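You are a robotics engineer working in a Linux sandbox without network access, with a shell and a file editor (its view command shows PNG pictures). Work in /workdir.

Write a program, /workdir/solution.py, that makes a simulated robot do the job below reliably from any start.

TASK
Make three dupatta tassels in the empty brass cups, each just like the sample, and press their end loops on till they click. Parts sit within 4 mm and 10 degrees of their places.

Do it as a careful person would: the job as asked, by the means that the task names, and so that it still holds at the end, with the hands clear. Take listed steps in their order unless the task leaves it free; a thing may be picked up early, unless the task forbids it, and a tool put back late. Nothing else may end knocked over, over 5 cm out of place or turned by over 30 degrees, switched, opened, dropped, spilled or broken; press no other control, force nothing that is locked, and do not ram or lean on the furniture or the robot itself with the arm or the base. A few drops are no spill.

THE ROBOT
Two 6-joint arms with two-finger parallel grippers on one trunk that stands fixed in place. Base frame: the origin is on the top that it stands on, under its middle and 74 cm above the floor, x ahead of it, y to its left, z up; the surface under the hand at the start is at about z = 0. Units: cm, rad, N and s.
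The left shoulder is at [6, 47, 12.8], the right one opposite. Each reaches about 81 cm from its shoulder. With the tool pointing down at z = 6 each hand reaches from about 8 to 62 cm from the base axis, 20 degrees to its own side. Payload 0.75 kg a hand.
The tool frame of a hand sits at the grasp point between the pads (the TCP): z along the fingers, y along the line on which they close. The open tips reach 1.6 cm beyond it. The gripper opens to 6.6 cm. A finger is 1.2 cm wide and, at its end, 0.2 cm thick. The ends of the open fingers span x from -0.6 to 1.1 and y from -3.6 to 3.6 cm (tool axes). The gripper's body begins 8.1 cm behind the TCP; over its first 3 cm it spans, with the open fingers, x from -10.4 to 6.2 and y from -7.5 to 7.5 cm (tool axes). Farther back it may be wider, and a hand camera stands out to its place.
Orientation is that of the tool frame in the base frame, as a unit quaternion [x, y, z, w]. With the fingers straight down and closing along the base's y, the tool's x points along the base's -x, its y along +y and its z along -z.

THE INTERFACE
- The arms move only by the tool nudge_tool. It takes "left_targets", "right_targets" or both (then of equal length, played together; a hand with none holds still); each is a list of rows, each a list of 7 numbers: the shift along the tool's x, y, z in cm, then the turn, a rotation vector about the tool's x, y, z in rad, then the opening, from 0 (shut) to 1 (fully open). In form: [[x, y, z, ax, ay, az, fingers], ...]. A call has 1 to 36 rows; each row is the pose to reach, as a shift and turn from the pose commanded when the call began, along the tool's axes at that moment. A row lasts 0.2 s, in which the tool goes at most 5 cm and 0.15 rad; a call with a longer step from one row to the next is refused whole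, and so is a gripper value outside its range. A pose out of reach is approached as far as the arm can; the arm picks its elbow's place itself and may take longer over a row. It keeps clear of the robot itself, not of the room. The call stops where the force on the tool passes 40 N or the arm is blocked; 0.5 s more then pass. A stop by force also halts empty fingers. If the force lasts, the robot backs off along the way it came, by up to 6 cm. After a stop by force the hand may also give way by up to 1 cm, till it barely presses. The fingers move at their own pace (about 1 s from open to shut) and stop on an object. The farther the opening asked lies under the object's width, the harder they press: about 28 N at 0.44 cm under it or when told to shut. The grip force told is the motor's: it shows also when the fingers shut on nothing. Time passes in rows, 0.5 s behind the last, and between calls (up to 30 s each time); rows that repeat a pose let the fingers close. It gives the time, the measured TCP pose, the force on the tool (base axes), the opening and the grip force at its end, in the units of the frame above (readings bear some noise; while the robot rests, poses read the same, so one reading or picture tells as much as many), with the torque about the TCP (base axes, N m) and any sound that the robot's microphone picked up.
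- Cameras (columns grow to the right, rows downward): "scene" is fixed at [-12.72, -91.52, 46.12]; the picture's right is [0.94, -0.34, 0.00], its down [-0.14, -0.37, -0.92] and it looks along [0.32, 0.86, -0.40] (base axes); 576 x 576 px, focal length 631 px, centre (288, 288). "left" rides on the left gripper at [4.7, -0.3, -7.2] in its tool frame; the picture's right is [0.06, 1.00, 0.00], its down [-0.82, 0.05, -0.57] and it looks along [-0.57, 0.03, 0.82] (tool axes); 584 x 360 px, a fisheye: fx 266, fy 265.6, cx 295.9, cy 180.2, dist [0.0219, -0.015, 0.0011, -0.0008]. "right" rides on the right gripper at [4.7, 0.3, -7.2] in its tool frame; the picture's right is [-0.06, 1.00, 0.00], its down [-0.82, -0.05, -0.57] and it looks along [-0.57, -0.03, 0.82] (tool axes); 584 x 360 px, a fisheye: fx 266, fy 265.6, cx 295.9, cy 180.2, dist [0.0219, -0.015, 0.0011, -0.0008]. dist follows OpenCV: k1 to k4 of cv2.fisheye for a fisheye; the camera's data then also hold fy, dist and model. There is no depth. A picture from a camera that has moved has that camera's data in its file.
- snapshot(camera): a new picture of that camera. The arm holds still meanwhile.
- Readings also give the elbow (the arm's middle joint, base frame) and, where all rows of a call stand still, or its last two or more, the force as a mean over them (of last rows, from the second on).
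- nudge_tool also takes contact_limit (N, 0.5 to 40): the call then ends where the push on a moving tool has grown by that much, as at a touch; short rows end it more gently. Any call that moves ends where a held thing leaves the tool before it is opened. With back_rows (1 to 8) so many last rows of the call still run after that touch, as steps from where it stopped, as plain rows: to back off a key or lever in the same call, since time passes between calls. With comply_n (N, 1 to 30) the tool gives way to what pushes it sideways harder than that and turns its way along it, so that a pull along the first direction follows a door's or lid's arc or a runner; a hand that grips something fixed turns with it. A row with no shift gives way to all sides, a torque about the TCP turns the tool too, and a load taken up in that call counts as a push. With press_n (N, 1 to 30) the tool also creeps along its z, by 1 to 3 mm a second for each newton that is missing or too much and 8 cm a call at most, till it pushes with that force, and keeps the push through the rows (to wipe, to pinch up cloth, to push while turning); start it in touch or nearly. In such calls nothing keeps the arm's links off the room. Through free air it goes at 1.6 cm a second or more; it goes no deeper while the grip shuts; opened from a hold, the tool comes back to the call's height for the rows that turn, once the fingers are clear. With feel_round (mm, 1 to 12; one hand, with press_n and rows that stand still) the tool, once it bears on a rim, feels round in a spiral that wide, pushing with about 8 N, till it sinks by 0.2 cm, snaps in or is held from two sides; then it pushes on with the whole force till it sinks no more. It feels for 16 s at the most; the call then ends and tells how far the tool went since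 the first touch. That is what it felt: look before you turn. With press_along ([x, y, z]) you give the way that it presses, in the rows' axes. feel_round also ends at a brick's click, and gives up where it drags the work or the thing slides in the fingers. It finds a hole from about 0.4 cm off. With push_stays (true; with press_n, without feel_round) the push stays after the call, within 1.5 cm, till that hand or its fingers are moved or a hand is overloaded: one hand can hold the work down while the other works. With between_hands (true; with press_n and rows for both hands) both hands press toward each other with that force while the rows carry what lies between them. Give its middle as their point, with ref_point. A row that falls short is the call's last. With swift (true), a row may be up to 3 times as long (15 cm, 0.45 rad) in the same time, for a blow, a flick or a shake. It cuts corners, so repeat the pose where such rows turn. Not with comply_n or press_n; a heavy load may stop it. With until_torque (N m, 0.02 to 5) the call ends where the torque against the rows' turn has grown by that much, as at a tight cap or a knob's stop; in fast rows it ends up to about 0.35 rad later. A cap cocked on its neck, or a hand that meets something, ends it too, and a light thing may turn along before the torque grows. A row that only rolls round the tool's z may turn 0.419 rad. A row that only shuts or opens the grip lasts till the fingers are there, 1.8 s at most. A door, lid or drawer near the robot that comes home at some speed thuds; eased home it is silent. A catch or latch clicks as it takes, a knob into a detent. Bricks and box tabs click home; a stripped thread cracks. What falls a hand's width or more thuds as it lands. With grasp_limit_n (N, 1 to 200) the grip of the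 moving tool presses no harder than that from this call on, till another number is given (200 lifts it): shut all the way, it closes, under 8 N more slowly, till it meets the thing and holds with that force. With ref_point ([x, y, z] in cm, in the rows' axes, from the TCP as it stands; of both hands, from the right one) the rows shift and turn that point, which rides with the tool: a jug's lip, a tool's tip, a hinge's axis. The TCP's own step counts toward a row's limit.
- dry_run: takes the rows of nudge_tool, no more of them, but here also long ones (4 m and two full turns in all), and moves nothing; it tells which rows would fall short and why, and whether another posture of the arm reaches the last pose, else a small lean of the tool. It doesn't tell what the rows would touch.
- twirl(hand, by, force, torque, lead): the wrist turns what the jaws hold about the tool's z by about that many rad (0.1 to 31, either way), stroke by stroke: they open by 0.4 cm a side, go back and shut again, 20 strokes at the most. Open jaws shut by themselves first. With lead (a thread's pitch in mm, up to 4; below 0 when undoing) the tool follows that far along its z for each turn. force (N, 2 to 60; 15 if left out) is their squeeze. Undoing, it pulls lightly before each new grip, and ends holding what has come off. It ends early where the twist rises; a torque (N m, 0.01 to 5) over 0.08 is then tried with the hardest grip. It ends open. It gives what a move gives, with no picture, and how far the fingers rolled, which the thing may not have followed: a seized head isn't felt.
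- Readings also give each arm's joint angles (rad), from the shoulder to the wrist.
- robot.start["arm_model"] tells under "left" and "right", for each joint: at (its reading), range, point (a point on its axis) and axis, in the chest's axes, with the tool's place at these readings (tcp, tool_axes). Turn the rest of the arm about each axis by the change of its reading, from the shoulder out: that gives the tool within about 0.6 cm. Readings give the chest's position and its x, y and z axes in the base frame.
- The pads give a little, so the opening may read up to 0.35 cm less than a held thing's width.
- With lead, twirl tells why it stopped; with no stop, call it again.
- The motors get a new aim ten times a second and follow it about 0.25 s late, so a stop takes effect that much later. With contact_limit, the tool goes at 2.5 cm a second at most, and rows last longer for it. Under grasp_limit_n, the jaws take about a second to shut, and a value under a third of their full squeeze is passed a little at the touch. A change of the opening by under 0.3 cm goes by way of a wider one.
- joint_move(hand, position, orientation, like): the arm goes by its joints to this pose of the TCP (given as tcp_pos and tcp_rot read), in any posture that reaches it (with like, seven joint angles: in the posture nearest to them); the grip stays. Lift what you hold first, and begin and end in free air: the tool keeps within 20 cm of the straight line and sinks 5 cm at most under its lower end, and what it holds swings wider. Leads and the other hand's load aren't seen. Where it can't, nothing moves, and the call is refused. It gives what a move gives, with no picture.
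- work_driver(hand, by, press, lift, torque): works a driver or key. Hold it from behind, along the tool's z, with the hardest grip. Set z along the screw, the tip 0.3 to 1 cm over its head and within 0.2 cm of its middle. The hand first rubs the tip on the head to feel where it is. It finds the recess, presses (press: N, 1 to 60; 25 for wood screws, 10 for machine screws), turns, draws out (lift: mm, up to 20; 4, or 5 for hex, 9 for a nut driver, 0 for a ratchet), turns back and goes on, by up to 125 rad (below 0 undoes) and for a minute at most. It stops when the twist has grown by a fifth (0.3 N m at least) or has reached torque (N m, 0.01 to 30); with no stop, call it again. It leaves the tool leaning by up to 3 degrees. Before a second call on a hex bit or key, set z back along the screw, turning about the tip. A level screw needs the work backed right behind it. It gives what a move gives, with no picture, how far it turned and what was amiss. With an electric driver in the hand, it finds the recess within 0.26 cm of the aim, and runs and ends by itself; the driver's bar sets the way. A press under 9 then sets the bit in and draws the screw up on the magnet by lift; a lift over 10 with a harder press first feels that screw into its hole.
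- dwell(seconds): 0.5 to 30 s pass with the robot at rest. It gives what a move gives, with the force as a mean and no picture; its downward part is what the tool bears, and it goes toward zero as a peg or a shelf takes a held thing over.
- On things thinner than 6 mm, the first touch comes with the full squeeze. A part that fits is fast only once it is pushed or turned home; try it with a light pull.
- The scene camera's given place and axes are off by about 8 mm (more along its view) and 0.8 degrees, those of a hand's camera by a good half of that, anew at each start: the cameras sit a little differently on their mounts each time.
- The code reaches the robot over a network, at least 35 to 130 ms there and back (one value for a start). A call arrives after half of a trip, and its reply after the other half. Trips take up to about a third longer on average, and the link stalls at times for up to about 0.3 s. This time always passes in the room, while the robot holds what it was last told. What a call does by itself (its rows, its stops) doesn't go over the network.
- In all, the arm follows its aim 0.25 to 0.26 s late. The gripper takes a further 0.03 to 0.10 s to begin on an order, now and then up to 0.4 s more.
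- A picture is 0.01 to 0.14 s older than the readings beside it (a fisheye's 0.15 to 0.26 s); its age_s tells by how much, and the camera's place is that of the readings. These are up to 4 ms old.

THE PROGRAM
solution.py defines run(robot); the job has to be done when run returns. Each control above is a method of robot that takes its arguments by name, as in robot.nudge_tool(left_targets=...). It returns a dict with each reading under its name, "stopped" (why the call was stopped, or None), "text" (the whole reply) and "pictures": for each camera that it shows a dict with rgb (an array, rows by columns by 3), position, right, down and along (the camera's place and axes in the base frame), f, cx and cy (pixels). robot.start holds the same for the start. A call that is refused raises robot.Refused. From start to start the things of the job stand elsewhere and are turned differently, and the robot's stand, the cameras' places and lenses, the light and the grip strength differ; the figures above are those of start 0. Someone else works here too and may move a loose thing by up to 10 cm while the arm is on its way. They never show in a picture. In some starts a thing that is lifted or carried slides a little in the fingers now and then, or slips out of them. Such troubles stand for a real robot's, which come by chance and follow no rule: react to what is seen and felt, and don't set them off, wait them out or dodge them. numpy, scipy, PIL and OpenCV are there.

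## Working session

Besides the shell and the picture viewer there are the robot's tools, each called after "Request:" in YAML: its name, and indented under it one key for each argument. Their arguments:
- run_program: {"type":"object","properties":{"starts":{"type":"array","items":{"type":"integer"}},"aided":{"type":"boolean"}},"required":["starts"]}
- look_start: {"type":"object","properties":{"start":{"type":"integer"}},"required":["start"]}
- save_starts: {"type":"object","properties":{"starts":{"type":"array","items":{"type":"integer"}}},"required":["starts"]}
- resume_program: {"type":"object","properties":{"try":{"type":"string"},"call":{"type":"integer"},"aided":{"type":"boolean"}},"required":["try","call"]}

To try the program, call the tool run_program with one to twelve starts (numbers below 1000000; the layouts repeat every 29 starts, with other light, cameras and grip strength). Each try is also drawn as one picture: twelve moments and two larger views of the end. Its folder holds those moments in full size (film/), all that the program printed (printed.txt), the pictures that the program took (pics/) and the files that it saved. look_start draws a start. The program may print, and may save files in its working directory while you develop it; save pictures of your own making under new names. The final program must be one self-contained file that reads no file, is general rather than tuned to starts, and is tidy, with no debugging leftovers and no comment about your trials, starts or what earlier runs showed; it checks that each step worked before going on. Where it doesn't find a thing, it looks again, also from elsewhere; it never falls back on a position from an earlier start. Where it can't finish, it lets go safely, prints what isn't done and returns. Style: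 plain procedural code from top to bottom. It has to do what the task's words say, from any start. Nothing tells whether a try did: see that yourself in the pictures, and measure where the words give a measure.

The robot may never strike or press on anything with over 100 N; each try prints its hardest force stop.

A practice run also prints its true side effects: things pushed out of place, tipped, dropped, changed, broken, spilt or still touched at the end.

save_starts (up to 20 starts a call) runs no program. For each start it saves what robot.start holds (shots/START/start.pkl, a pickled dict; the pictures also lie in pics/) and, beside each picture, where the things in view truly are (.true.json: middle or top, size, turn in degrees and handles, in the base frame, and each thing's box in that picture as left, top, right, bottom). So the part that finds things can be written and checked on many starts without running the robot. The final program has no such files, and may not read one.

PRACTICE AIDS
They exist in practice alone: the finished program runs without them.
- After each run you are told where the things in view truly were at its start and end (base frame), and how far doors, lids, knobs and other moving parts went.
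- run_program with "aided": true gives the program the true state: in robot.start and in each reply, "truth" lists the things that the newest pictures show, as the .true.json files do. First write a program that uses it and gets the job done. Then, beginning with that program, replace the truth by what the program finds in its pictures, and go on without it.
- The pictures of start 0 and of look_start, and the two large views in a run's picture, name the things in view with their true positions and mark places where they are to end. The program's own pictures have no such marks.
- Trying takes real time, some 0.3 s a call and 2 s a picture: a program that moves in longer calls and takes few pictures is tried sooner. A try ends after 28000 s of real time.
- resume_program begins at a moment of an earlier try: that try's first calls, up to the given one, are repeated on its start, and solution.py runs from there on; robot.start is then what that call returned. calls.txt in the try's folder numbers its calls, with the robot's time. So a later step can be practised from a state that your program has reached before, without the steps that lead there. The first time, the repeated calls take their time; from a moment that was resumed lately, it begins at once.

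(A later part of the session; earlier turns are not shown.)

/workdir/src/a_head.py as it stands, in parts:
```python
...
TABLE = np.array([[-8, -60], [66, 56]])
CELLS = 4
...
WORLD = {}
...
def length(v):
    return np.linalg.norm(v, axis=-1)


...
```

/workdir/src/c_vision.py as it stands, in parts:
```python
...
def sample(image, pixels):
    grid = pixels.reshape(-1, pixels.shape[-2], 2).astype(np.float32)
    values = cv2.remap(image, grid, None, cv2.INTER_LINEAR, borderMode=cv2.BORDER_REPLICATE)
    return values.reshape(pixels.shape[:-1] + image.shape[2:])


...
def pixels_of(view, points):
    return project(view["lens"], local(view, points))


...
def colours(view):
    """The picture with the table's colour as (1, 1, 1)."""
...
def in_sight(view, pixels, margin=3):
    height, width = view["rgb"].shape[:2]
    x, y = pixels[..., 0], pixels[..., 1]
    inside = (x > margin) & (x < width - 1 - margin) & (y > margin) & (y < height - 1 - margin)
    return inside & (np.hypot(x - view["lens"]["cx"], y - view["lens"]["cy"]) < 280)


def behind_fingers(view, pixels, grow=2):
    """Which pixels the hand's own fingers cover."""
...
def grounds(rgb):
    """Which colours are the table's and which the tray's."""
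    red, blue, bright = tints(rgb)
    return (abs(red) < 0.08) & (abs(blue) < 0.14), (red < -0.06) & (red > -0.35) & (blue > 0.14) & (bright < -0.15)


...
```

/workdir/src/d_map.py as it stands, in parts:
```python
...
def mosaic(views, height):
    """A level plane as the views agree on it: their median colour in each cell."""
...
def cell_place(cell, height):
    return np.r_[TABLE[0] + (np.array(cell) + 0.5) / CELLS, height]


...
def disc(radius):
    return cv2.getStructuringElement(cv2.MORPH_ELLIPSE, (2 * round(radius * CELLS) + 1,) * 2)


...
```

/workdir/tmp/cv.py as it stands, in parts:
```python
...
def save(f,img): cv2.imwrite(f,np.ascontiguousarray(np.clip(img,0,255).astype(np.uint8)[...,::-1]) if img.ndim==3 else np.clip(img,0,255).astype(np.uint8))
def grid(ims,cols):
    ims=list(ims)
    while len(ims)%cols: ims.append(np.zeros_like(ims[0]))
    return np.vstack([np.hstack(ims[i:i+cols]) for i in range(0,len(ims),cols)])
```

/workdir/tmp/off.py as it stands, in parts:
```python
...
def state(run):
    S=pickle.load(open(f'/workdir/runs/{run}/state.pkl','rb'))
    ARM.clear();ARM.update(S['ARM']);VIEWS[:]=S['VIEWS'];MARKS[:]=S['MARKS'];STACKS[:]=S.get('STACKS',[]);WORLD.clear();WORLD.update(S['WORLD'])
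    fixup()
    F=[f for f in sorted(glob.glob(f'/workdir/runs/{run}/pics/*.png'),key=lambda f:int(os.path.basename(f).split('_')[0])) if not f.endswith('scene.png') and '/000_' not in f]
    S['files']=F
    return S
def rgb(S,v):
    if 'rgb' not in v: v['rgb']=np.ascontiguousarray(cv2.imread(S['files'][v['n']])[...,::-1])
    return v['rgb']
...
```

View /workdir/tmp/a.png

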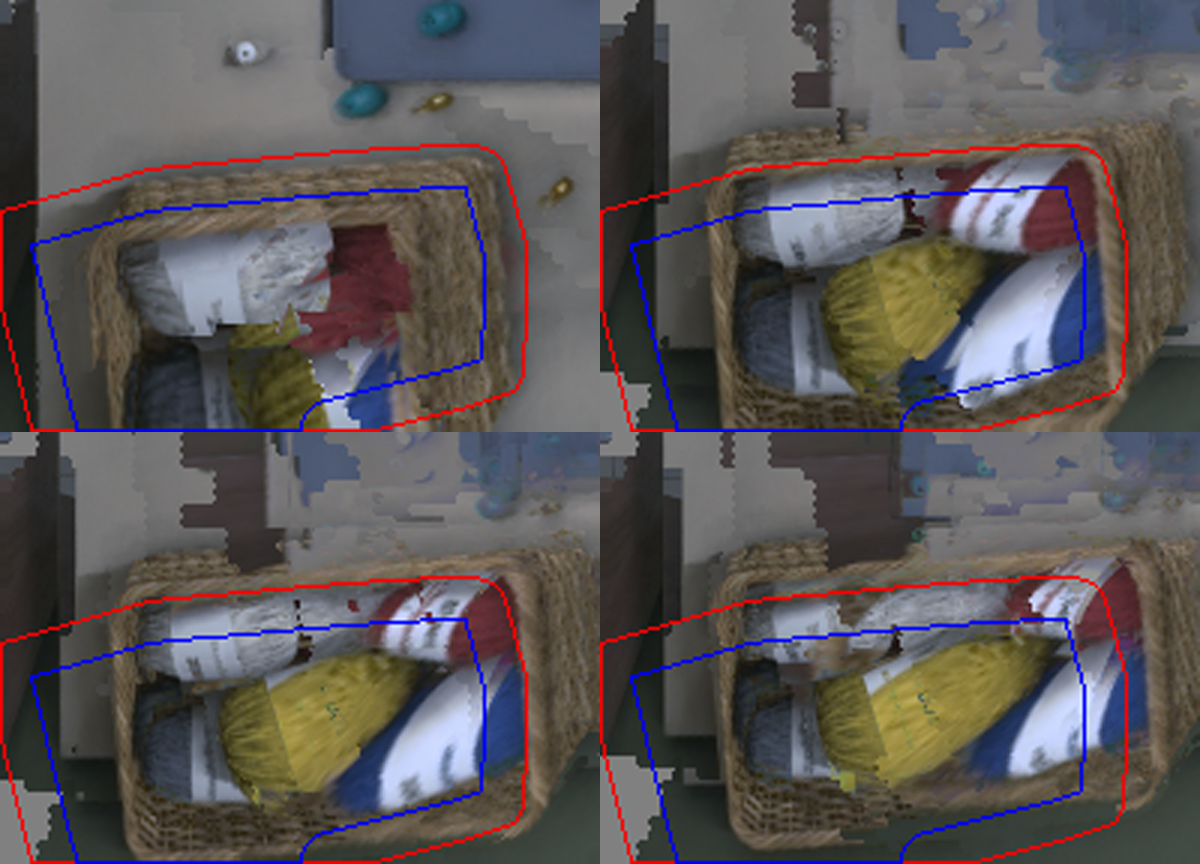

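View /workdir/tmp/b.png

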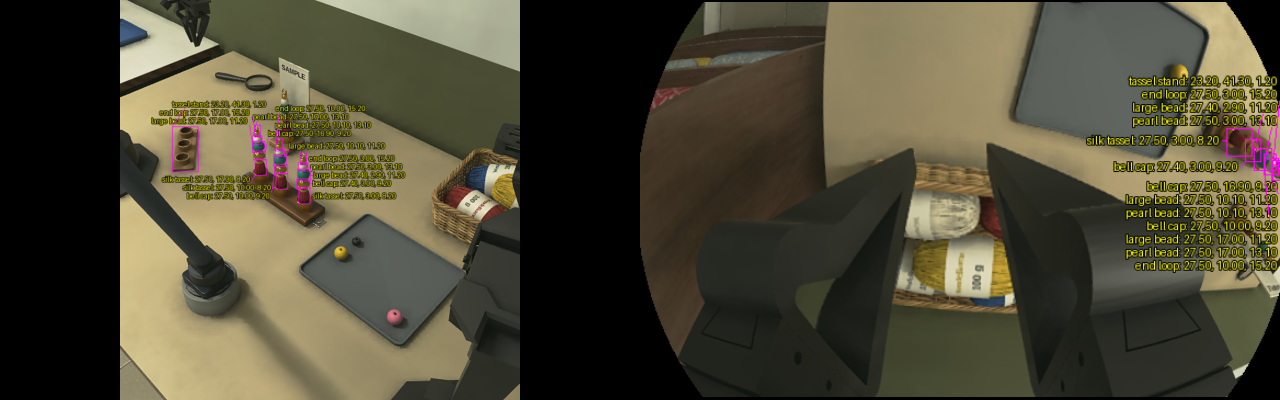

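```bash
cd /workdir/tmp; rm -f a.png; cat > y3.py <<'E'
from off import *
np.set_printoptions(suppress=True,precision=2,linewidth=200)
ims=[]
for d in sorted(glob.glob('/workdir/runs/021_*')+glob.glob('/workdir/runs/020_*')):
    run=os.path.basename(d)
    S=state(run)
    b=(WORLD['clutter'][9.5]==0)
    ys=[t for t in S['TRUTH'] if 'yarn' in t['name']]
    if not b.any(): print(run,'no basket',len(ys));continue
    c=cell_place(np.argwhere(b).mean(0),0)
    V=[v for v in S['ALL'][:23]]
    res=[]
    band=cv2.dilate(b.astype(np.uint8),disc(3.5))>0
    P=TABLE[0]+(np.argwhere(band)+.5)/CELLS
    for v in V: rgb(S,v)
    for h in np.arange(7,15.1,.5):
        X=np.c_[P,np.full(len(P),h)]
        L=[]
        for v in V:
            px=pixels_of(v,X[None]).astype(np.float32)
            ok=(in_sight(v,px)&~behind_fingers(v,px,5))[0]&(length(X-v['eye'])<50)
            if ok.sum()<200: continue
            n=len(P)//100*100
            col=sample(colours(v),px[0,:n].reshape(-1,100,2)).reshape(-1,3);col[~ok[:n]]=np.nan
            L.append(col)
        L=np.array(L)
        w=np.where(np.isnan(L[...,0]),np.nan,(np.log(L[...,0]/L[...,2])>.2)&(np.log(L[...,0]/L[...,1])<.25)&(np.log(L[...,0]/L[...,2])<.8))
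        cnt=(~np.isnan(w)).sum(0)
        res.append(np.nansum((np.nansum(w,0)>=.9*cnt)&(cnt>=3)&(np.nanstd(np.log(L[...,1]),0)<.15)))
    print(run,c[:2],b.sum()/16,max(t['foot_top_z'][1] for t in ys),res)
E
python3 y3.py 2>&1 | grep -v -i warn | grep -v nanvar
```

```text
  w=np.where(np.isnan(L[...,0]),np.nan,(np.log(L[...,0]/L[...,2])>.2)&(np.log(L[...,0]/L[...,1])<.25)&(np.log(L[...,0]/L[...,2])<.8))
020_start11 [ 58.95 -42.47] 422.875 16.1 [np.int64(325), np.int64(503), np.int64(593), np.int64(358), np.int64(239), np.int64(161), np.int64(98), np.int64(76), np.int64(49), np.int64(56), np.int64(42), np.int64(29), np.int64(14), np.int64(7), np.int64(16), np.int64(13), np.int64(2)]
020_start12 [ 59.12 -36.26] 566.375 11.0 [np.int64(369), np.int64(529), np.int64(691), np.int64(459), np.int64(272), np.int64(137), np.int64(52), np.int64(43), np.int64(27), np.int64(17), np.int64(11), np.int64(15), np.int64(22), np.int64(30), np.int64(39), np.int64(42), np.int64(19)]
020_start13 [ 52.52 -41.15] 593.4375 16.1 [np.int64(427), np.int64(753), np.int64(865), np.int64(532), np.int64(325), np.int64(158), np.int64(101), np.int64(54), np.int64(49), np.int64(65), np.int64(99), np.int64(110), np.int64(119), np.int64(111), np.int64(104), np.int64(85), np.int64(61)]
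020_start15 [ 59.57 -37.86] 529.4375 11.0 [np.int64(381), np.int64(468), np.int64(661), np.int64(444), np.int64(303), np.int64(216), np.int64(141), np.int64(120), np.int64(63), np.int64(53), np.int64(48), np.int64(57), np.int64(80), np.int64(75), np.int64(76), np.int64(70), np.int64(27)]
020_start17 [ 56.81 -40.59] 694.4375 16.1 [np.int64(464), np.int64(712), np.int64(881), np.int64(605), np.int64(423), np.int64(298), np.int64(217), np.int64(156), np.int64(55), np.int64(36), np.int64(41), np.int64(32), np.int64(20), np.int64(18), np.int64(16), np.int64(10), np.int64(9)]
020_start18 [ 58.75 -42.59] 429.5625 16.1 [np.int64(331), np.int64(505), np.int64(687), np.int64(511), np.int64(363), np.int64(280), np.int64(226), np.int64(150), np.int64(91), np.int64(46), np.int64(24), np.int64(16), np.int64(13), np.int64(19), np.int64(20), np.int64(27), np.int64(35)]
020_start19 [ 54.13 -37.84] 966.375 16.1 [np.int64(436), np.int64(739), np.int64(988), np.int64(563), np.int64(269), np.int64(142), np.int64(90), np.int64(65), np.int64(61), np.int64(62), np.int64(64), np.int64(60), np.int64(63), np.int64(47), np.int64(54), np.int64(33), np.int64(23)]
020_start20 [ 54.64 -37.16] 944.75 16.1 [np.int64(421), np.int64(716), np.int64(990), np.int64(626), np.int64(310), np.int64(213), np.int64(120), np.int64(105), np.int64(77), np.int64(78), np.int64(70), np.int64(57), np.int64(69), np.int64(24), np.int64(28), np.int64(33), np.int64(10)]
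020_start21 [ 54.45 -37.67] 963.75 16.1 [np.int64(507), np.int64(922), np.int64(1191), np.int64(772), np.int64(343), np.int64(179), np.int64(95), np.int64(65), np.int64(67), np.int64(59), np.int64(54), np.int64(50), np.int64(53), np.int64(64), np.int64(71), np.int64(54), np.int64(39)]
020_start23 [ 58.67 -42.36] 437.25 16.1 [np.int64(305), np.int64(439), np.int64(591), np.int64(417), np.int64(283), np.int64(160), np.int64(95), np.int64(35), np.int64(6), np.int64(9), np.int64(7), np.int64(4), np.int64(1), np.int64(3), np.int64(1), np.int64(9), np.int64(7)]
020_start3 [ 54.04 -38.13] 1009.0 16.1 [np.int64(261), np.int64(534), np.int64(736), np.int64(472), np.int64(216), np.int64(164), np.int64(120), np.int64(74), np.int64(81), np.int64(72), np.int64(80), np.int64(70), np.int64(82), np.int64(45), np.int64(32), np.int64(28), np.int64(4)]
020_start8 [ 54.36 -40.62] 855.125 16.1 [np.int64(277), np.int64(500), np.int64(742), np.int64(493), np.int64(273), np.int64(176), np.int64(129), np.int64(95), np.int64(74), np.int64(59), np.int64(39), np.int64(28), np.int64(22), np.int64(22), np.int64(11), np.int64(8), np.int64(19)]
021_start24 [ 54.27 -46.15] 646.1875 16.1 [np.int64(261), np.int64(570), np.int64(692), np.int64(290), np.int64(171), np.int64(176), np.int64(179), np.int64(160), np.int64(161), np.int64(142), np.int64(127), np.int64(118), np.int64(118), np.int64(119), np.int64(113), np.int64(102), np.int64(90)]
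021_start25 [ 53.1  -22.88] 991.0 16.1 [np.int64(614), np.int64(919), np.int64(1076), np.int64(660), np.int64(399), np.int64(276), np.int64(200), np.int64(146), np.int64(92), np.int64(59), np.int64(37), np.int64(22), np.int64(14), np.int64(17), np.int64(9), np.int64(5), np.int64(2)]
021_start26 [ 56.14 -41.61] 531.6875 16.1 [np.int64(130), np.int64(275), np.int64(337), np.int64(147), np.int64(117), np.int64(83), np.int64(53), np.int64(45), np.int64(32), np.int64(33), np.int64(41), np.int64(46), np.int64(25), np.int64(21), np.int64(13), np.int64(7), np.int64(3)]
021_start27 [ 59.07 -35.23] 525.75 11.0 [np.int64(377), np.int64(621), np.int64(704), np.int64(475), np.int64(295), np.int64(139), np.int64(77), np.int64(31), np.int64(16), np.int64(15), np.int64(4), np.int64(13), np.int64(24), np.int64(31), np.int64(33), np.int64(25), np.int64(10)]
021_start28 [ 54.49 -37.51] 940.25 16.1 [np.int64(359), np.int64(574), np.int64(800), np.int64(518), np.int64(331), np.int64(207), np.int64(125), np.int64(126), np.int64(95), np.int64(81), np.int64(77), np.int64(73), np.int64(65), np.int64(45), np.int64(23), np.int64(30), np.int64(16)]
021_start30 [ 52.54 -41.34] 585.0625 16.1 [np.int64(285), np.int64(513), np.int64(727), np.int64(481), np.int64(296), np.int64(231), np.int64(144), np.int64(78), np.int64(54), np.int64(41), np.int64(20), np.int64(30), np.int64(27), np.int64(19), np.int64(20), np.int64(14), np.int64(6)]
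021_start31 [ 56.71 -40.97] 698.25 16.1 [np.int64(507), np.int64(705), np.int64(781), np.int64(433), np.int64(300), np.int64(222), np.int64(183), np.int64(135), np.int64(100), np.int64(67), np.int64(54), np.int64(34), np.int64(28), np.int64(23), np.int64(24), np.int64(8), np.int64(6)]
021_start34 [ 53.74 -35.47] 839.5625 16.1 [np.int64(295), np.int64(500), np.int64(659), np.int64(377), np.int64(164), np.int64(104), np.int64(78), np.int64(75), np.int64(55), np.int64(42), np.int64(35), np.int64(36), np.int64(32), np.int64(32), np.int64(39), np.int64(17), np.int64(15)]
021_start35 [ 59.18 -37.07] 567.375 16.1 [np.int64(248), np.int64(335), np.int64(461), np.int64(276), np.int64(178), np.int64(104), np.int64(79), np.int64(36), np.int64(42), np.int64(22), np.int64(39), np.int64(35), np.int64(50), np.int64(52), np.int64(38), np.int64(14), np.int64(3)]
021_start36 [ 56.31 -46.31] 525.6875 16.1 [np.int64(315), np.int64(462), np.int64(554), np.int64(319), np.int64(156), np.int64(105), np.int64(67), np.int64(58), np.int64(67), np.int64(63), np.int64(71), np.int64(88), np.int64(100), np.int64(76), np.int64(58), np.int64(38), np.int64(21)]
021_start38 [ 56.93 -40.31] 691.625 16.1 [np.int64(399), np.int64(710), np.int64(692), np.int64(334), np.int64(272), np.int64(273), np.int64(198), np.int64(103), np.int64(61), np.int64(42), np.int64(29), np.int64(34), np.int64(45), np.int64(35), np.int64(21), np.int64(10), np.int64(3)]
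021_start51 [ 57.2  -36.97] 772.625 16.1 [np.int64(284), np.int64(420), np.int64(635), np.int64(358), np.int64(246), np.int64(146), np.int64(106), np.int64(60), np.int64(59), np.int64(20), np.int64(23), np.int64(25), np.int64(30), np.int64(29), np.int64(36), np.int64(22), np.int64(9)]
```

```bash
cd /workdir; grep -n "def find_ring" -A22 src/c_vision.py
```

```text
378:def find_ring(view, sight):
379-    """The heading of the plane in which a loop's ring lies, and how plain the ring is."""
380-    middle, axis, scale = sight["middle"], sight["axis"], view["lens"]["f"] / length(sight["middle"])
381-    gold = cv2.GaussianBlur(np.clip(-2.5 * tints(colours(view))[1], 0, 1), (0, 0), 0.06 * scale) - 0.5
382-    cv2.fillConvexPoly(gold, np.round(sight["pixels"]).astype(np.int32), 0)
383-    side, spin = unit(np.cross(axis, middle + 1e-3)), np.arange(45)[:, None] * np.pi / 45
384-    across, angle = np.cos(spin) * side + np.sin(spin) * np.cross(axis, side), np.arange(25)[:, None] * np.pi / 12
385-    ring = project(view["lens"], middle + (RING_HEIGHT - sight["lift"] + RING_RADIUS * np.cos(angle)) * axis
386-                   + RING_RADIUS * np.sin(angle) * across[:, None])
387-    score = (sample(gold, ring[:, 1:]) * (length(np.diff(ring, axis=1)) / scale + 0.05)).sum(1)
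388-    x, y, _ = view["axes"] @ across[score.argmax()]
389-    return np.arctan2(y, x), score.max()
390-
391-
392-def fit_pose(view, kind, foot, axis):
393-    """Like fit_outline, for a held thing that may have turned about the line between the fingers.
394-
395-    Far apart poses can have the same outline, so a turn counts against a pose. A long outline counts for more than
396-    a short one, since a tassel's head alone is like a tassel seen end on."""
397-    lift, hold, pivot = middle_of(kind), HOLD[kind][0], view["tool"][:, 1]
398-    if kind in ("tassel", "cap"):
399-        options = [(0, None)]
400-        for angle in (0, 0.3, -0.3, 0.6, -0.6, 0.9, -0.9):
```

```bash
cd /workdir; cat src/c_vision.py
```

```text
# ---------------------------------------------------------------- pictures

def bend(lens, angle):
    k = lens["dist"]
    square = angle * angle
    return 1 + square * (k[0] + square * (k[1] + square * (k[2] + square * k[3])))


def project(lens, points):
    """Pixels of points given in the camera's frame."""
    radius = np.hypot(points[..., 0], points[..., 1]) + 1e-9
    angle = np.arctan2(radius, points[..., 2])
    scale = angle * bend(lens, angle) / radius
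    return np.stack([lens["cx"] + lens["f"] * scale * points[..., 0],
                     lens["cy"] + lens["fy"] * scale * points[..., 1]], -1)


def rays(lens, pixels):
    """Directions of pixels in the camera's frame."""
    x, y = (pixels[..., 0] - lens["cx"]) / lens["f"], (pixels[..., 1] - lens["cy"]) / lens["fy"]
    radius = angle = np.hypot(x, y) + 1e-9
    for _ in range(5):
        angle = radius / bend(lens, angle)
    return np.stack([np.sin(angle) * x / radius, np.sin(angle) * y / radius, np.cos(angle)], -1)


def sample(image, pixels):
    grid = pixels.reshape(-1, pixels.shape[-2], 2).astype(np.float32)
    values = cv2.remap(image, grid, None, cv2.INTER_LINEAR, borderMode=cv2.BORDER_REPLICATE)
    return values.reshape(pixels.shape[:-1] + image.shape[2:])


def place_view(view):
    """Work out where the camera stood, by the calibration as it is now."""
    offset, mount = ARM[view["hand"]]["mount"]
    position, tool, view["joint axes"], view["joint points"] = chain(view["hand"], view["q"] + view["noise"])
    view["tcp"], view["tool"], view["eye"], view["axes"] = position, tool, position + tool @ offset, tool @ mount


def snap(hand):
    """Take a picture with a hand's camera."""
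    arm = ARM[hand]
    picture = WORLD["robot"].snapshot(camera=hand)["pictures"][hand]
    view = {"hand": hand, "lens": arm["lens"], "rgb": np.asarray(picture["rgb"]), "q": arm["q"],
            "noise": np.zeros(6), "width": arm["width"], "sights": []}
    place_view(view)
    return view


def local(view, points):
    return (points - view["eye"]) @ view["axes"]


def pixels_of(view, points):
    return project(view["lens"], local(view, points))


def on_plane(view, pixels, height):
    """Where the rays of pixels meet a level plane."""
    direction = rays(view["lens"], pixels) @ view["axes"].T
    reach = (height - view["eye"][2]) / np.minimum(direction[..., 2], -1e-3)
    return view["eye"] + direction * reach[..., None]


def table_colour(views):
    """The table's colour: the commonest bright, warm tint in the upper part of the pictures."""
    rgb = np.vstack([view["rgb"][4:120:3, 90:-90:3].reshape(-1, 3) for view in views]) + 1.0
    tint = np.log(rgb[:, [0, 2]] / rgb[:, [1]])
    keep = (rgb[:, 1] > 70) & (rgb.max(1) < 250) & (tint[:, 0] - tint[:, 1] > 0.1)
    middle = np.median(tint[keep], 0)
    for _ in range(3):
        middle = np.median(tint[keep & (length(tint - middle) < 0.07)], 0)
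    return np.exp([middle[0], 0, middle[1]]).astype(np.float32)


def colours(view):
    """The picture with the table's colour as (1, 1, 1)."""
    if WORLD.get("shown") is not view:
        image = view["rgb"].astype(np.float32) / ARM[view["hand"]]["table colour"]
        coarse = image[::4, ::4].reshape(-1, 3) + 1
        table = coarse[(np.ptp(np.log(coarse), axis=1) < 0.07) & (coarse[:, 1] > 75), 1]
        WORLD["shown"], WORLD["colours"] = view, image / np.float32(np.median(table) if len(table) > 300 else 170)
    return WORLD["colours"]


def in_sight(view, pixels, margin=3):
    height, width = view["rgb"].shape[:2]
    x, y = pixels[..., 0], pixels[..., 1]
    inside = (x > margin) & (x < width - 1 - margin) & (y > margin) & (y < height - 1 - margin)
    return inside & (np.hypot(x - view["lens"]["cx"], y - view["lens"]["cy"]) < 280)


def behind_fingers(view, pixels, grow=2):
    """Which pixels the hand's own fingers cover."""
    if WORLD.get("masked") is not view:
        offset, mount = ARM[view["hand"]]["mount"]
        mask = np.zeros(view["rgb"].shape[:2], np.uint8)
        for side in (-1, 1):
            corners = FINGERTIP + [0, view["width"] / 2, 0]
            corners[0] += 2.2 * (corners[0] - corners[1])
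            corners[3] += 2.0 * (corners[3] - corners[2])
            edge = np.vstack([np.linspace(corners[k], corners[k + 1], 8) for k in range(3)]) * [1, side, 1]
            outline = project(view["lens"], (edge - offset) @ mount)
            far = 300 + 400 * side
            outline = np.vstack([[far, outline[0, 1]], outline, [outline[-1, 0], 500], [far, 500]])
            cv2.fillPoly(mask, [np.round(outline).astype(np.int32)], 1)
        WORLD["masked"], WORLD["finger gap"] = view, cv2.distanceTransform(1 - mask, cv2.DIST_L2, 3)
    return sample(WORLD["finger gap"], pixels) <= grow


def steepness(image, pixels, normals, reach):
    """Offsets along each normal, and how steeply the image falls there; in colour, how fast it changes."""
    steps = np.arange(-reach - 2, reach + 2.01, 0.25)
    profiles = sample(image, pixels[:, None] + steps[:, None] * normals[:, None])
    fall = -4 * ndimage.gaussian_filter1d(profiles, 3.2, axis=1, order=1)
    return steps, length(fall) if fall.ndim == 3 else fall


def find_edges(image, pixels, normals, reach):
    """Along each normal, the offset of the steepest edge, and its fall a pixel."""
    steps, fall = steepness(image, pixels, normals, reach)
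    best = fall[:, 8:-8].argmax(1) + 8
    a, b, c = (fall[np.arange(len(best)), best + k] for k in (-1, 0, 1))
    peak = (b >= a) & (b >= c)
    return steps[best] + 0.25 * np.clip(0.5 * (a - c) / np.minimum(a - 2 * b + c, -1e-9), -1, 1), b * peak


def best_shift(image, pixels, normals, reach):
    """The shift of a whole outline, in pixels, that lays it best onto edges."""
    steps, fall = steepness(image, pixels, normals, reach)
    fall = ndimage.maximum_filter1d(np.sqrt(np.maximum(fall, 0)), 5, axis=1)
    shifts = np.mgrid[-int(reach):int(reach) + 1, -int(reach):int(reach) + 1].reshape(2, -1).T
    shifts = shifts[length(shifts) <= reach]
    columns = np.round(4 * (shifts @ normals.T - steps[0])).astype(int)
    return shifts[fall[np.arange(len(pixels)), columns].sum(1).argmax()]


def edge_step(rates, offsets, weights, scale, stiffness):
    """Robust least squares step that brings an outline onto its edges, and the misses left."""
    step = np.zeros(rates.shape[1])
    for spread in (3 * scale, 2 * scale, scale, scale):
        w = weights / (1 + ((offsets - rates @ step) / spread) ** 2) ** 2
        step = np.linalg.solve(rates.T @ (rates * w[:, None]) + stiffness, rates.T @ (w * offsets))
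    return step, offsets - rates @ step


def pixel_rates(lens, points, normals):
    """How fast outline points move along their normals when they shift in the camera's frame."""
    moved = project(lens, points[:, None] + 1e-3 * np.eye(3)) - project(lens, points)[:, None]
    return np.einsum("nkj,nj->nk", moved, normals) * 1e3


def calibrate_mount(hand, views):
    """Find where the camera truly sits from the outline of the open fingertips."""
    arm = ARM[hand]
    lens, (offset, mount) = arm["lens"], arm["mount"]
    bright = -np.sort([view["rgb"][..., 0] for view in views], 0)[-3].astype(np.float32)
    points, along = [], []
    for side in (-1, 1):
        corners = (FINGERTIP + [0, np.mean([view["width"] for view in views]) / 2, 0]) * [1, side, 1]
        for k, count in enumerate((10, 8, 12)):
            points.append(corners[k] + (corners[k + 1] - corners[k]) * np.linspace(0.15, 0.85, count)[:, None])
            along.append(np.tile((corners[k + 1] - corners[k]) * side, (count, 1)))
    points, along = (np.vstack(points) - offset) @ mount, np.vstack(along) @ mount
    tangent = unit(project(lens, points + 0.01 * along) - project(lens, points))
    normals = np.c_[-tangent[:, 1], tangent[:, 0]]
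    shifts = np.mgrid[-1.2:1.21:0.08, -1.6:1.61:0.08, -2.1:2.11:0.3].reshape(3, -1).T
    pixels, smooth = project(lens, points + shifts[:, None]), cv2.GaussianBlur(bright, (0, 0), 1.5)
    shift = shifts[(sample(smooth, pixels - 3 * normals) - sample(smooth, pixels + 3 * normals)).sum(1).argmax()]
    roll, middle = 0.0, unit(points.mean(0))
    for reach in (4, 3, 2, 2):
        moved = points @ turn(middle * roll).T + shift
        offsets, falls = find_edges(bright, project(lens, moved), normals, reach)
        rates = pixel_rates(lens, moved, normals)
        rates = np.c_[rates, (rates * np.cross(middle, moved)).sum(1)]
        step, misses = edge_step(rates, offsets, 1.0 * (falls > 6), 0.6, np.diag([1, 1, 1, 100]))
        shift, roll = shift + step[:3], roll + step[3]
    if np.mean((abs(misses) < 1) & (falls > 6)) < 0.7:
        raise Trouble(f"the {hand} camera does not show its fingertips")
    mount = mount @ turn(-middle * roll)
    arm["mount"] = (offset - mount @ shift, mount)


def silhouette(lens, profile, foot, axis, count=40):
    """Points on the outline of a round, convex thing, their pixels and outward normals."""
    across = unit(np.cross(axis, foot + 1e-3))
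    angle = np.arange(48)[:, None] * np.pi / 24
    ring = 1.0012 * (np.cos(angle) * across + np.sin(angle) * np.cross(axis, across))
    points = (foot + profile[:, 1, None, None] * axis + profile[:, 0, None, None] * ring).reshape(-1, 3)
    hull = cv2.convexHull(project(lens, points).astype(np.float32), returnPoints=False).ravel()
    points = points[np.r_[hull, hull[0]]]
    along = np.r_[0, np.cumsum(length(np.diff(project(lens, points), axis=0)))]
    spots = (np.arange(count) + np.array([[0.5], [0.25], [0.75]])) * along[-1] / count
    points = np.stack([np.interp(spots, along, points[:, k]) for k in range(3)], -1)
    pixels, before, after = project(lens, points)
    normals = unit((after - before)[:, ::-1] * [1, -1])
    return points[0], pixels, normals * np.sign((normals * (pixels - pixels.mean(0))).sum())


def tinted(view, kind):
    """The picture in the form that brings out a thing's outline. A pearl may be lighter or darker than the ground."""
    if kind == "pearl":
        return np.sqrt(colours(view) + 0.03) @ np.float32([[2.4, 0, 0], [-2.4, -2.1, 0.6], [0, 2.1, 0]])
    return colours(view) @ np.float32(TINT[kind])


def middle_of(kind):
    return SHAPE[kind][-1, 1] / 2


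def resting(kind, axis):
    """How high a part's middle is above the ground when it rests with that axis."""
    radius, height = SHAPE[kind].T
    return (radius * length(axis[:2]) + (middle_of(kind) - height) * axis[2]).max()


def fit_outline(view, kind, foot, axis=UP, reach=4.0, hidden=-1.0, lean=1e-4):
    """Fit a thing's outline near where it is expected. Gives a sight: its middle in the camera's frame.

    The thing is covered up to the height `hidden`, and its axis may be off by about the angle `lean`."""
    lens, image, profile, lift = view["lens"], tinted(view, kind), SHAPE[kind], middle_of(kind)
    middle, axis = local(view, foot + lift * axis), axis @ view["axes"]
    skipped = UNSEEN.get(kind, (99, 99))
    for span in (None, 3.5, 2.5, 2.0, 1.5):
        count = 80 if length(middle) < 13 else 40
        points, pixels, normals = silhouette(lens, profile, middle - lift * axis, axis, count)
        height = (points - middle) @ axis + lift
        shown = in_sight(view, pixels) & (height > hidden) & ((height < skipped[0]) | (height > skipped[1]))
        shown &= ~behind_fingers(view, pixels, 1)
        if shown.sum() < 12:
            return None
        if span is None:
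            shift = best_shift(image, pixels[shown], normals[shown], reach)
            middle = rays(lens, project(lens, middle) + shift) * length(middle)
            continue
        offsets, falls = find_edges(image, pixels, normals, span)
        weights = shown * np.clip(falls / max(np.median(falls[shown]), 0.01), 0, 1) ** 2
        rates, ray = pixel_rates(lens, points, normals), unit(middle)
        size = profile[:, 0].max() * lens["f"] / length(middle)
        stiffness = np.diag([1e-2] * 3 + [lean ** -2] * 3)
        stiffness[:3, :3] += np.outer(ray, ray) * (40 / length(middle)) ** 2
        step, misses = edge_step(np.c_[rates, np.cross(points - middle, rates)], offsets, weights,
                                 0.5 + 0.015 * size, stiffness)
        middle, axis = middle + step[:3], turn(step[3:]) @ axis
    good = shown & (abs(misses) < 0.7 + 0.6 * (kind == "pearl") + 0.02 * size) & (falls > 0.012)
    grasp = rates[good].T @ rates[good] * 2 / len(good) / (0.25 + 0.004 * size) ** 2
    spread = np.linalg.inv(grasp + 1e-3 * np.eye(3)) + np.outer(ray, ray) * (0.4 * length(middle) / size) ** 2
    inside = sample(colours(view), pixels[shown] - 0.3 * size * normals[shown])
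    return {"kind": kind, "middle": middle, "lift": lift, "axis": axis, "size": size, "pixels": pixels,
            "normals": normals, "weight": np.linalg.cholesky(np.linalg.inv(spread)).T,
            "match": good.sum() / shown.sum(), "shown": shown.mean(), "tints": np.median(tints(inside), 1)}


def ground_at(view, sight, height):
    """Foot of a sighted thing, if it stands at that height."""
    return on_plane(view, project(view["lens"], sight["middle"]), height + sight["lift"]) - UP * sight["lift"]


def size_error(view, sight, height):
    """By how much a sighted thing looks too large to stand at that height, as a logarithm."""
    middle = ground_at(view, sight, height) + UP * sight["lift"]
    return np.log(length(middle - view["eye"]) / length(sight["middle"]))


def tints(rgb):
    """Redness, blueness and brightness as logarithms; all are 0 on the table."""
    log = np.log(np.maximum(rgb, 0) + 0.03)
    return log[..., 0] - log[..., 1], log[..., 2] - log[..., 1], log[..., 1]


def grounds(rgb):
    """Which colours are the table's and which the tray's."""
    red, blue, bright = tints(rgb)
    return (abs(red) < 0.08) & (abs(blue) < 0.14), (red < -0.06) & (red > -0.35) & (blue > 0.14) & (bright < -0.15)


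def blobs(view, mask, height):
    """Patches of a mask as (place on a level plane, width in cm)."""
    count, _, stats, centres = cv2.connectedComponentsWithStats(mask.astype(np.uint8))
    found = []
    for k in range(1, count):
        if stats[k, 4] >= 14 and in_sight(view, centres[k]):
            place = on_plane(view, centres[k], height)
            distance = length(place - view["eye"])
            if distance < 62 and view["eye"][2] - height > 0.3 * distance:
                found.append((place, 2 * np.sqrt(stats[k, 4] / np.pi) * distance / view["lens"]["f"]))
    return found


def spot_parts(view):
    """Sights of all small parts that stand on the table or the tray."""
    image = colours(view)
    red, blue, bright = tints(cv2.GaussianBlur(image, (0, 0), 0.8))
    gold = (blue < -0.25) & (red < 0.3)
    masks = [(("bead",), (red < -0.42) & (blue < 0.4) & (bright > -1.4)), (("cap", "loop"), gold)]
    white = (blue > 0.06) & (abs(red + 0.06) < 0.13)
    masks += [(("pearl",), white & (bright + blue > least)) for least in (-0.05, 0.2)]
    sights = []
    for kinds, mask in masks:
        mask = cv2.morphologyEx(mask.astype(np.uint8), cv2.MORPH_CLOSE, np.ones((3, 3), np.uint8))
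        for place, width in blobs(view, mask, 1.0):
            for kind in kinds:
                if 0.55 < width / (2 * SHAPE[kind][:, 0].max()) < (1.7 if kind == "loop" else 1.3):
                    foot = on_plane(view, pixels_of(view, place), 0.2 + middle_of(kind) + 0.25 * (kind == "loop"))
                    foot[2] = 0.2
                    reach = 2.5 + 60 / length(place - view["eye"])
                    sight = check_part(view, fit_outline(view, kind, foot, reach=reach))
                    if sight and all(length(unit(sight["middle"]) - unit(other["middle"])) * length(sight["middle"]) > 1
                                     for other in sights):
                        sights.append(sight)
    return sights


def check_part(view, sight):
    """Keep a sight only if outline, size and surroundings are those of a part standing free."""
    if not sight or sight["shown"] < 0.6 or sight["match"] < 0.6:
        return None
    foot = ground_at(view, sight, 0.2)
    if abs(size_error(view, sight, 0.2)) > 0.1 + 1.0 / sight["size"]:
        return None
    image, pixels = colours(view), sight["pixels"]
    around = pixels + sight["normals"] * (3 + 0.25 * sight["size"])
    table, tray = grounds(sample(image, around)[in_sight(view, around, 0) & ~behind_fingers(view, around)])
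    if len(table) < 12 or np.mean(table | tray) < 0.5:
        return None
    sight["floor"] = TRAY_FLOOR * (tray.sum() > table.sum())
    sight["bright"] = np.percentile(tints(sample(image, 0.6 * pixels + 0.4 * pixels.mean(0)))[2], 40)
    if sight["kind"] == "cap" and sight["bright"] > -0.2:
        spare = fit_outline(view, "spare", foot - UP * 0.3)
        if spare and spare["match"] >= sight["match"]:
            return {**sight, **spare}
    return sight


def fit_rim(view, foot):
    """Sight of an empty cup near a place, by its bright rim round the dark hollow; or None."""
    shifts = np.mgrid[-0.8:0.81:0.04, -0.8:0.81:0.04, :1].reshape(3, -1).T
    ring = np.array([level(angle) for angle in np.arange(36) * np.pi / 18])
    top = np.r_[foot[:2], CUP_RIM - 0.05]
    rim = top + np.array([1.25, 1.55, 1.85])[:, None, None] * ring
    pixels = pixels_of(view, rim)
    covered = ndimage.maximum_filter1d(tints(sample(colours(view), pixels))[0].max(0), 3, mode="wrap") > 0.45
    shown = (in_sight(view, pixels, 6) & ~behind_fingers(view, pixels, 6)).all(0) & ~covered
    if shown.sum() < 12:
        return None
    gold = np.sqrt(np.clip(colours(view) @ np.float32([0, 1.5, -1]), 0, 1))
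    inner, middle, outer = sample(gold, pixels_of(view, rim[:, None, shown] + shifts[:, None]))
    score = (middle - 0.6 * inner - 0.4 * outer).mean(1)
    if score.max() < 0.09:
        return None
    best = np.maximum(score - score.max() + 0.02, 0)
    middle = local(view, top + best @ shifts / best.sum())
    weight = (np.eye(3) - 0.99 * np.outer(unit(middle), unit(middle))) * view["lens"]["f"] / (0.6 * length(middle))
    return {"kind": "cup", "middle": middle, "lift": top[2] - CUP_FLOOR, "weight": weight, "match": score.max()}


def find_hole(view, sight, axes):
    """Of some axes, the one along which a bead's dark hole lies in its bright end, and how plainly.

    Ground that shows through a large bead counts as dark."""
    middle, top = sight["middle"], sight["lift"]
    axes = axes[(unit(middle + top * axes) * axes).sum(1) < -0.3]
    if not len(axes):
        return sight["axis"], 0.0
    light = colours(view)[..., 1]
    if sight["kind"] == "bead":
        light = np.clip(3 * tinted(view, "bead"), 0, light)
    image = np.log(cv2.GaussianBlur(light, (0, 0), 0.6) + 0.05)
    across, angle = unit(np.cross(axes, middle + 1e-3)), np.arange(12)[:, None] * np.pi / 6
    ring = np.cos(angle) * across[:, None] + np.sin(angle) * np.cross(axes, across)[:, None]
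    core, bore, end = (sample(image, project(view["lens"], middle + height * axes[:, None] + radius * ring))
                       for radius, height in ((0.06, top - 0.15), (0.15, top - 0.15), (0.45, top)))
    score = np.sort(end, 1)[:, :6].mean(1) - (core + bore).mean(1) / 2
    weights = np.maximum(score - score.max() + 0.15 * abs(score.max()) + 0.01, 0) * (axes @ axes[score.argmax()] > 0.97)
    return unit(weights @ axes), score.max()


def find_ring(view, sight):
    """The heading of the plane in which a loop's ring lies, and how plain the ring is."""
    middle, axis, scale = sight["middle"], sight["axis"], view["lens"]["f"] / length(sight["middle"])
    gold = cv2.GaussianBlur(np.clip(-2.5 * tints(colours(view))[1], 0, 1), (0, 0), 0.06 * scale) - 0.5
    cv2.fillConvexPoly(gold, np.round(sight["pixels"]).astype(np.int32), 0)
    side, spin = unit(np.cross(axis, middle + 1e-3)), np.arange(45)[:, None] * np.pi / 45
    across, angle = np.cos(spin) * side + np.sin(spin) * np.cross(axis, side), np.arange(25)[:, None] * np.pi / 12
    ring = project(view["lens"], middle + (RING_HEIGHT - sight["lift"] + RING_RADIUS * np.cos(angle)) * axis
                   + RING_RADIUS * np.sin(angle) * across[:, None])
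    score = (sample(gold, ring[:, 1:]) * (length(np.diff(ring, axis=1)) / scale + 0.05)).sum(1)
    x, y, _ = view["axes"] @ across[score.argmax()]
    return np.arctan2(y, x), score.max()


def fit_pose(view, kind, foot, axis):
    """Like fit_outline, for a held thing that may have turned about the line between the fingers.

    Far apart poses can have the same outline, so a turn counts against a pose. A long outline counts for more than
    a short one, since a tassel's head alone is like a tassel seen end on."""
    lift, hold, pivot = middle_of(kind), HOLD[kind][0], view["tool"][:, 1]
    if kind in ("tassel", "cap"):
        options = [(0, None)]
        for angle in (0, 0.3, -0.3, 0.6, -0.6, 0.9, -0.9):
            new = turn(pivot * angle) @ axis
            sight = fit_outline(view, kind, foot + hold * (axis - new), new, reach=14, lean=0.2)
            if sight and angle == 0 and sight["match"] > (0.62 if kind == "tassel" else 0.8):
                return sight
            if sight:
                extent = np.ptp(sight["pixels"], axis=0).max() if kind == "tassel" else 1
                turned = length(view["axes"] @ sight["axis"] - axis)
                options.append(((sight["match"] - 0.3 * turned) * np.sqrt(extent), sight))
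        return max(options, key=lambda option: option[0])[1]
    sight = fit_outline(view, kind, foot, axis, reach=16)
    if sight and kind == "loop":
        middle = view["eye"] + view["axes"] @ sight["middle"]
        axes = [turn(pivot * angle) @ axis for angle in np.linspace(-0.7, 0.7, 21)]
        sights = filter(None, (fit_outline(view, kind, middle - lift * new, new) for new in axes))
        return max(sights, key=lambda sight: sight["match"] + find_ring(view, sight)[1], default=None)
    for spread in (0.6, 0.15) if sight else ():
        new, score = find_hole(view, sight, directions(sight["axis"], spread, 0.03))
        foot = view["eye"] + view["axes"] @ (sight["middle"] - lift * new)
        turned = score > 0.15 and fit_outline(view, kind, foot, view["axes"] @ new)
        if turned and turned["match"] > sight["match"] - 0.15:
            sight = turned
    return sight


def likeness(view):
    """How golden and how red each pixel is, from 0 to 1. On the bluish tray less gold is enough."""
    red, blue, _ = tints(cv2.GaussianBlur(colours(view), (0, 0), 0.7))
    ground = cv2.medianBlur(np.uint8(1000 * np.clip(blue, 0, 0.2)), 51) / np.float32(1000)
    return np.clip((ground - blue - 0.1) / 0.25, 0, 1) * (red < 0.45), np.clip((red - 0.2) / 0.3, 0, 1)


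def fit_colour(view, images, kind, middle, axis, reach):
    """How well a tassel or brass part in some pose covers its colour within `reach` cm, and at which pixel."""
    gold, body = images[0], images[kind == "tassel"]
    foot, scale = middle - middle_of(kind) * axis, view["lens"]["f"] / length(middle - view["eye"])
    points, edge, normals = silhouette(view["lens"], SHAPE[kind], local(view, foot), axis @ view["axes"])
    height, skipped = (points - local(view, foot)) @ (axis @ view["axes"]), UNSEEN.get(kind, (99, 99))
    keep = (height < skipped[0] + 0.1) | (height > skipped[1])
    edge, margin = edge[keep], normals[keep] * (0.8 + 0.06 * scale)
    shifts = np.mgrid[-12:13, -12:13].reshape(2, -1).T[:, None] * scale * reach / 12
    score = (sample(body, edge - margin + shifts) - sample(body, edge + margin + shifts)).mean(1)
    if kind == "tassel":
        neck_and_pin = pixels_of(view, foot + np.r_[4.6, 4.9, 5.2, 7:12][:, None] * axis)
        score = 0.75 * score + 0.25 * sample(gold, neck_and_pin + shifts).mean(1)
    if kind == "loop":
        angle = np.linspace(-2, 2, 11)[:, None]
        rings = [foot + (RING_HEIGHT + RING_RADIUS * np.cos(angle)) * axis
                 + RING_RADIUS * np.sin(angle) * (swing(UP, axis) @ level(k * np.pi / 6)) for k in range(6)]
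        covers = [sample(gold, pixels_of(view, ring) + shifts).mean(1) for ring in rings]
        score = 0.65 * score + 0.35 * np.max(covers, 0)
    return score.max(), pixels_of(view, middle) + shifts[score.argmax(), 0]


def fit_rest(views, kind, place, floor, reach):
    """Of the ways a tassel or brass part can rest near a place, the one that suits the views: score, middle, axis."""
    images, options = [likeness(view) for view in views], []
    axes = [UP] + [turn(level(heading) * np.radians(lean)) @ UP for lean in RESTS[kind]
                   for heading in np.radians(np.arange(0, 360 if lean < 180 else 1, 7.5))]
    for axis in axes:
        middle = np.r_[place[:2], floor + resting(kind, axis)]
        fits = [fit_colour(view, image, kind, middle, axis, reach) for view, image in zip(views, images)]
        places = [on_plane(view, pixel, middle[2]) for view, (_, pixel) in zip(views, fits)]
        options.append((np.mean([score for score, _ in fits]), np.median(places, 0), axis))
    return max(options, key=lambda option: option[0])


def find_tip(view, guess, top):
    """Where a standing tassel's pin ends, near a guess; or None. The pin is bare from the height `top` up."""
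    end_height = guess[2] + 0.1
    across = unit(np.cross(guess - view["eye"], UP))
    sides, heights = np.arange(-1.2, 1.21, 0.025), np.arange(max(top, guess[2] - 3), end_height + 1.2, 0.05)
    pixels = pixels_of(view, guess * [1, 1, 0] + sides[:, None] * across + heights[:, None, None] * UP)
    strip = ndimage.uniform_filter1d(sample(tinted(view, "cap"), pixels), 7, axis=1)
    ridge = strip - np.maximum(np.roll(strip, 12, 1), np.roll(strip, -12, 1))
    ridge[~in_sight(view, pixels)] = 0
    rows, best = np.arange(len(heights)), (0, None)
    for lean in np.arange(-0.1, 0.101, 0.01):
        columns = np.arange(22, len(sides) - 22) + np.round(lean * (heights - end_height) / 0.025).astype(int)[:, None]
        scores = np.cumsum(np.clip(ridge[rows[:, None], columns], 0, 0.25) - 0.05, 0)
        end, k = np.unravel_index(scores.argmax(), scores.shape)
        if scores[end, k] > best[0]:
            best = (scores[end, k], end, columns[:, k])
    if best[0] < 0.5 or best[1] < 6:
        return None
    _, end, columns = best
    near = rows[max(end - 24, 0):end - 2]
    window = np.maximum(ridge[near[:, None], columns[near, None] + np.arange(-8, 9)], 0).sum(0) + 1e-6
    side = sides[columns[end]] + 0.025 * (window ** 2 @ np.arange(-8, 9)) / (window ** 2).sum()
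    fall = -ndimage.gaussian_filter1d(strip[rows, columns], 2.0, order=1)
    end += fall[end - 6:end + 7].argmax() - 6
    tip = guess * [1, 1, 0] + side * across + heights[end] * UP
    return np.r_[on_plane(view, pixels_of(view, tip), end_height)[:2], guess[2]]
```

```bash
cd /workdir/tmp; rm -f a.png; cat > y4.py <<'E'
from off import *
import warnings;warnings.simplefilter('ignore')
np.set_printoptions(suppress=True,precision=2,linewidth=200)
ims=[]
for d in sorted(glob.glob('/workdir/runs/021_*')):
    run=os.path.basename(d)
    S=state(run)
    V=[v for v in S['ALL'][:23]]
    for v in V: rgb(S,v)
    m=(np.clip(mosaic(V,8.0)*128,0,255)).astype(np.uint8)
    size=TABLE[1]-TABLE[0]
    coarse=np.mgrid[:size[0],:size[1],:1].reshape(3,*size).transpose(1,2,0)+np.r_[TABLE[0]+.5,8.0]
    cnt=0
    for v in V:
        px=pixels_of(v,coarse).astype(np.float32)
        clear=in_sight(v,px)&~behind_fingers(v,px,5)&(length(coarse-v['eye'])<58)
        a,b=grounds(cv2.GaussianBlur(sample(colours(v),cv2.resize(px,None,fx=4,fy=4)),(0,0),1))
        cnt=cnt+((a|b)&(cv2.resize(clear.astype(np.uint8),None,fx=4,fy=4)>0))
    m[cnt>=2]=(m[cnt>=2]*.5+[0,100,0]).astype(np.uint8)
    for top,col in((9.5,(255,0,0)),):
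        c=cv2.findContours((WORLD['clutter'][top]==0).astype(np.uint8),cv2.RETR_EXTERNAL,cv2.CHAIN_APPROX_NONE)[0]
        cv2.drawContours(m,c,-1,col,1)
    m=m[(34+8)*4:,:(60)*4]
    ims.append(cv2.resize(m,None,fx=2,fy=2,interpolation=cv2.INTER_CUBIC))
save('/workdir/tmp/a.png',grid(ims,3))
E
python3 y4.py; cat t6.py
```

```text
# dry test of planning on a logged survey with an ideal robot
exec(open('off.py').read())
import traceback
CALLS=[];ALL=[]
def note(*a):
    if a[0]=='RENEW' or a[0][0]==' ': pass
    elif a[0]=='travel':
        if a[3]<.5: print(*a)
    elif a[0]=='MOVE':
        if min(a[8],a[9])<.6: print(*a[:10])
    else: print(*a)
def checkpoint(): pass
np.set_printoptions(suppress=True,precision=1,linewidth=200,legacy='1.25')
def drive(hand,goals,*a,**k): ARM[hand]['q']=goals[-1];WORLD['time']+=.2*len(goals)
def pick(hand,mark,load,heading):
    ARM[hand]['width']=opening(mark['kind'])
    travel(hand,*stand_off(*carrying(load,mark['foot'],heading)));mark['there']=False
    ARM[hand]['q']=solve(hand,*carrying(load,mark['foot']+3.5*UP,heading));ARM[hand]['load']=load;load['ring']=mark.get('ring',0)-heading;ARM[hand]['width']=HOLD[mark['kind']][2]
def put(hand,foot,rise,heading):
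    load=ARM[hand]['load'];travel(hand,*carrying(load,foot+rise*UP,heading))
    ARM[hand]['q']=solve(hand,*stand_off(*carrying(load,foot,heading)));ARM[hand]['load']=None;return new_mark(load['kind'],foot,foot[2])
def approach(hand,mark,tilt,heading): mark['ring']=np.radians(min([t for t in T if t['name']=='end loop'],key=lambda t:length(np.array(t['centre'])-mark['foot']))['yaw'])
def put_down(hand,foot,heading): return put(hand,foot,3.5,heading)
def thread(hand,stack,heading): k=ARM[hand]['load']['kind'];stack['parts'].append(put(hand,seat_of(stack,k),rise_over(k),heading))
seat_tassel=thread
def renew_order(hand): pass
def free_hands(): WORLD['shaken']=False
def search(kind): print('SEARCH',kind)
for s in sys.argv[1:]:
    T,g=calibrated(s);STACKS.clear();WORLD['time']=0;print('=====',s)
    gather(VIEWS,.8);map_table()
    for h in HANDS: ARM[h].update(q=solve(h,*post(h,*HOME)),load=None)
    t=time.time()
    try: work()
    except Exception: traceback.print_exc(limit=-2)
    print('cpu',time.time()-t,[len(s['parts']) for s in STACKS])
```

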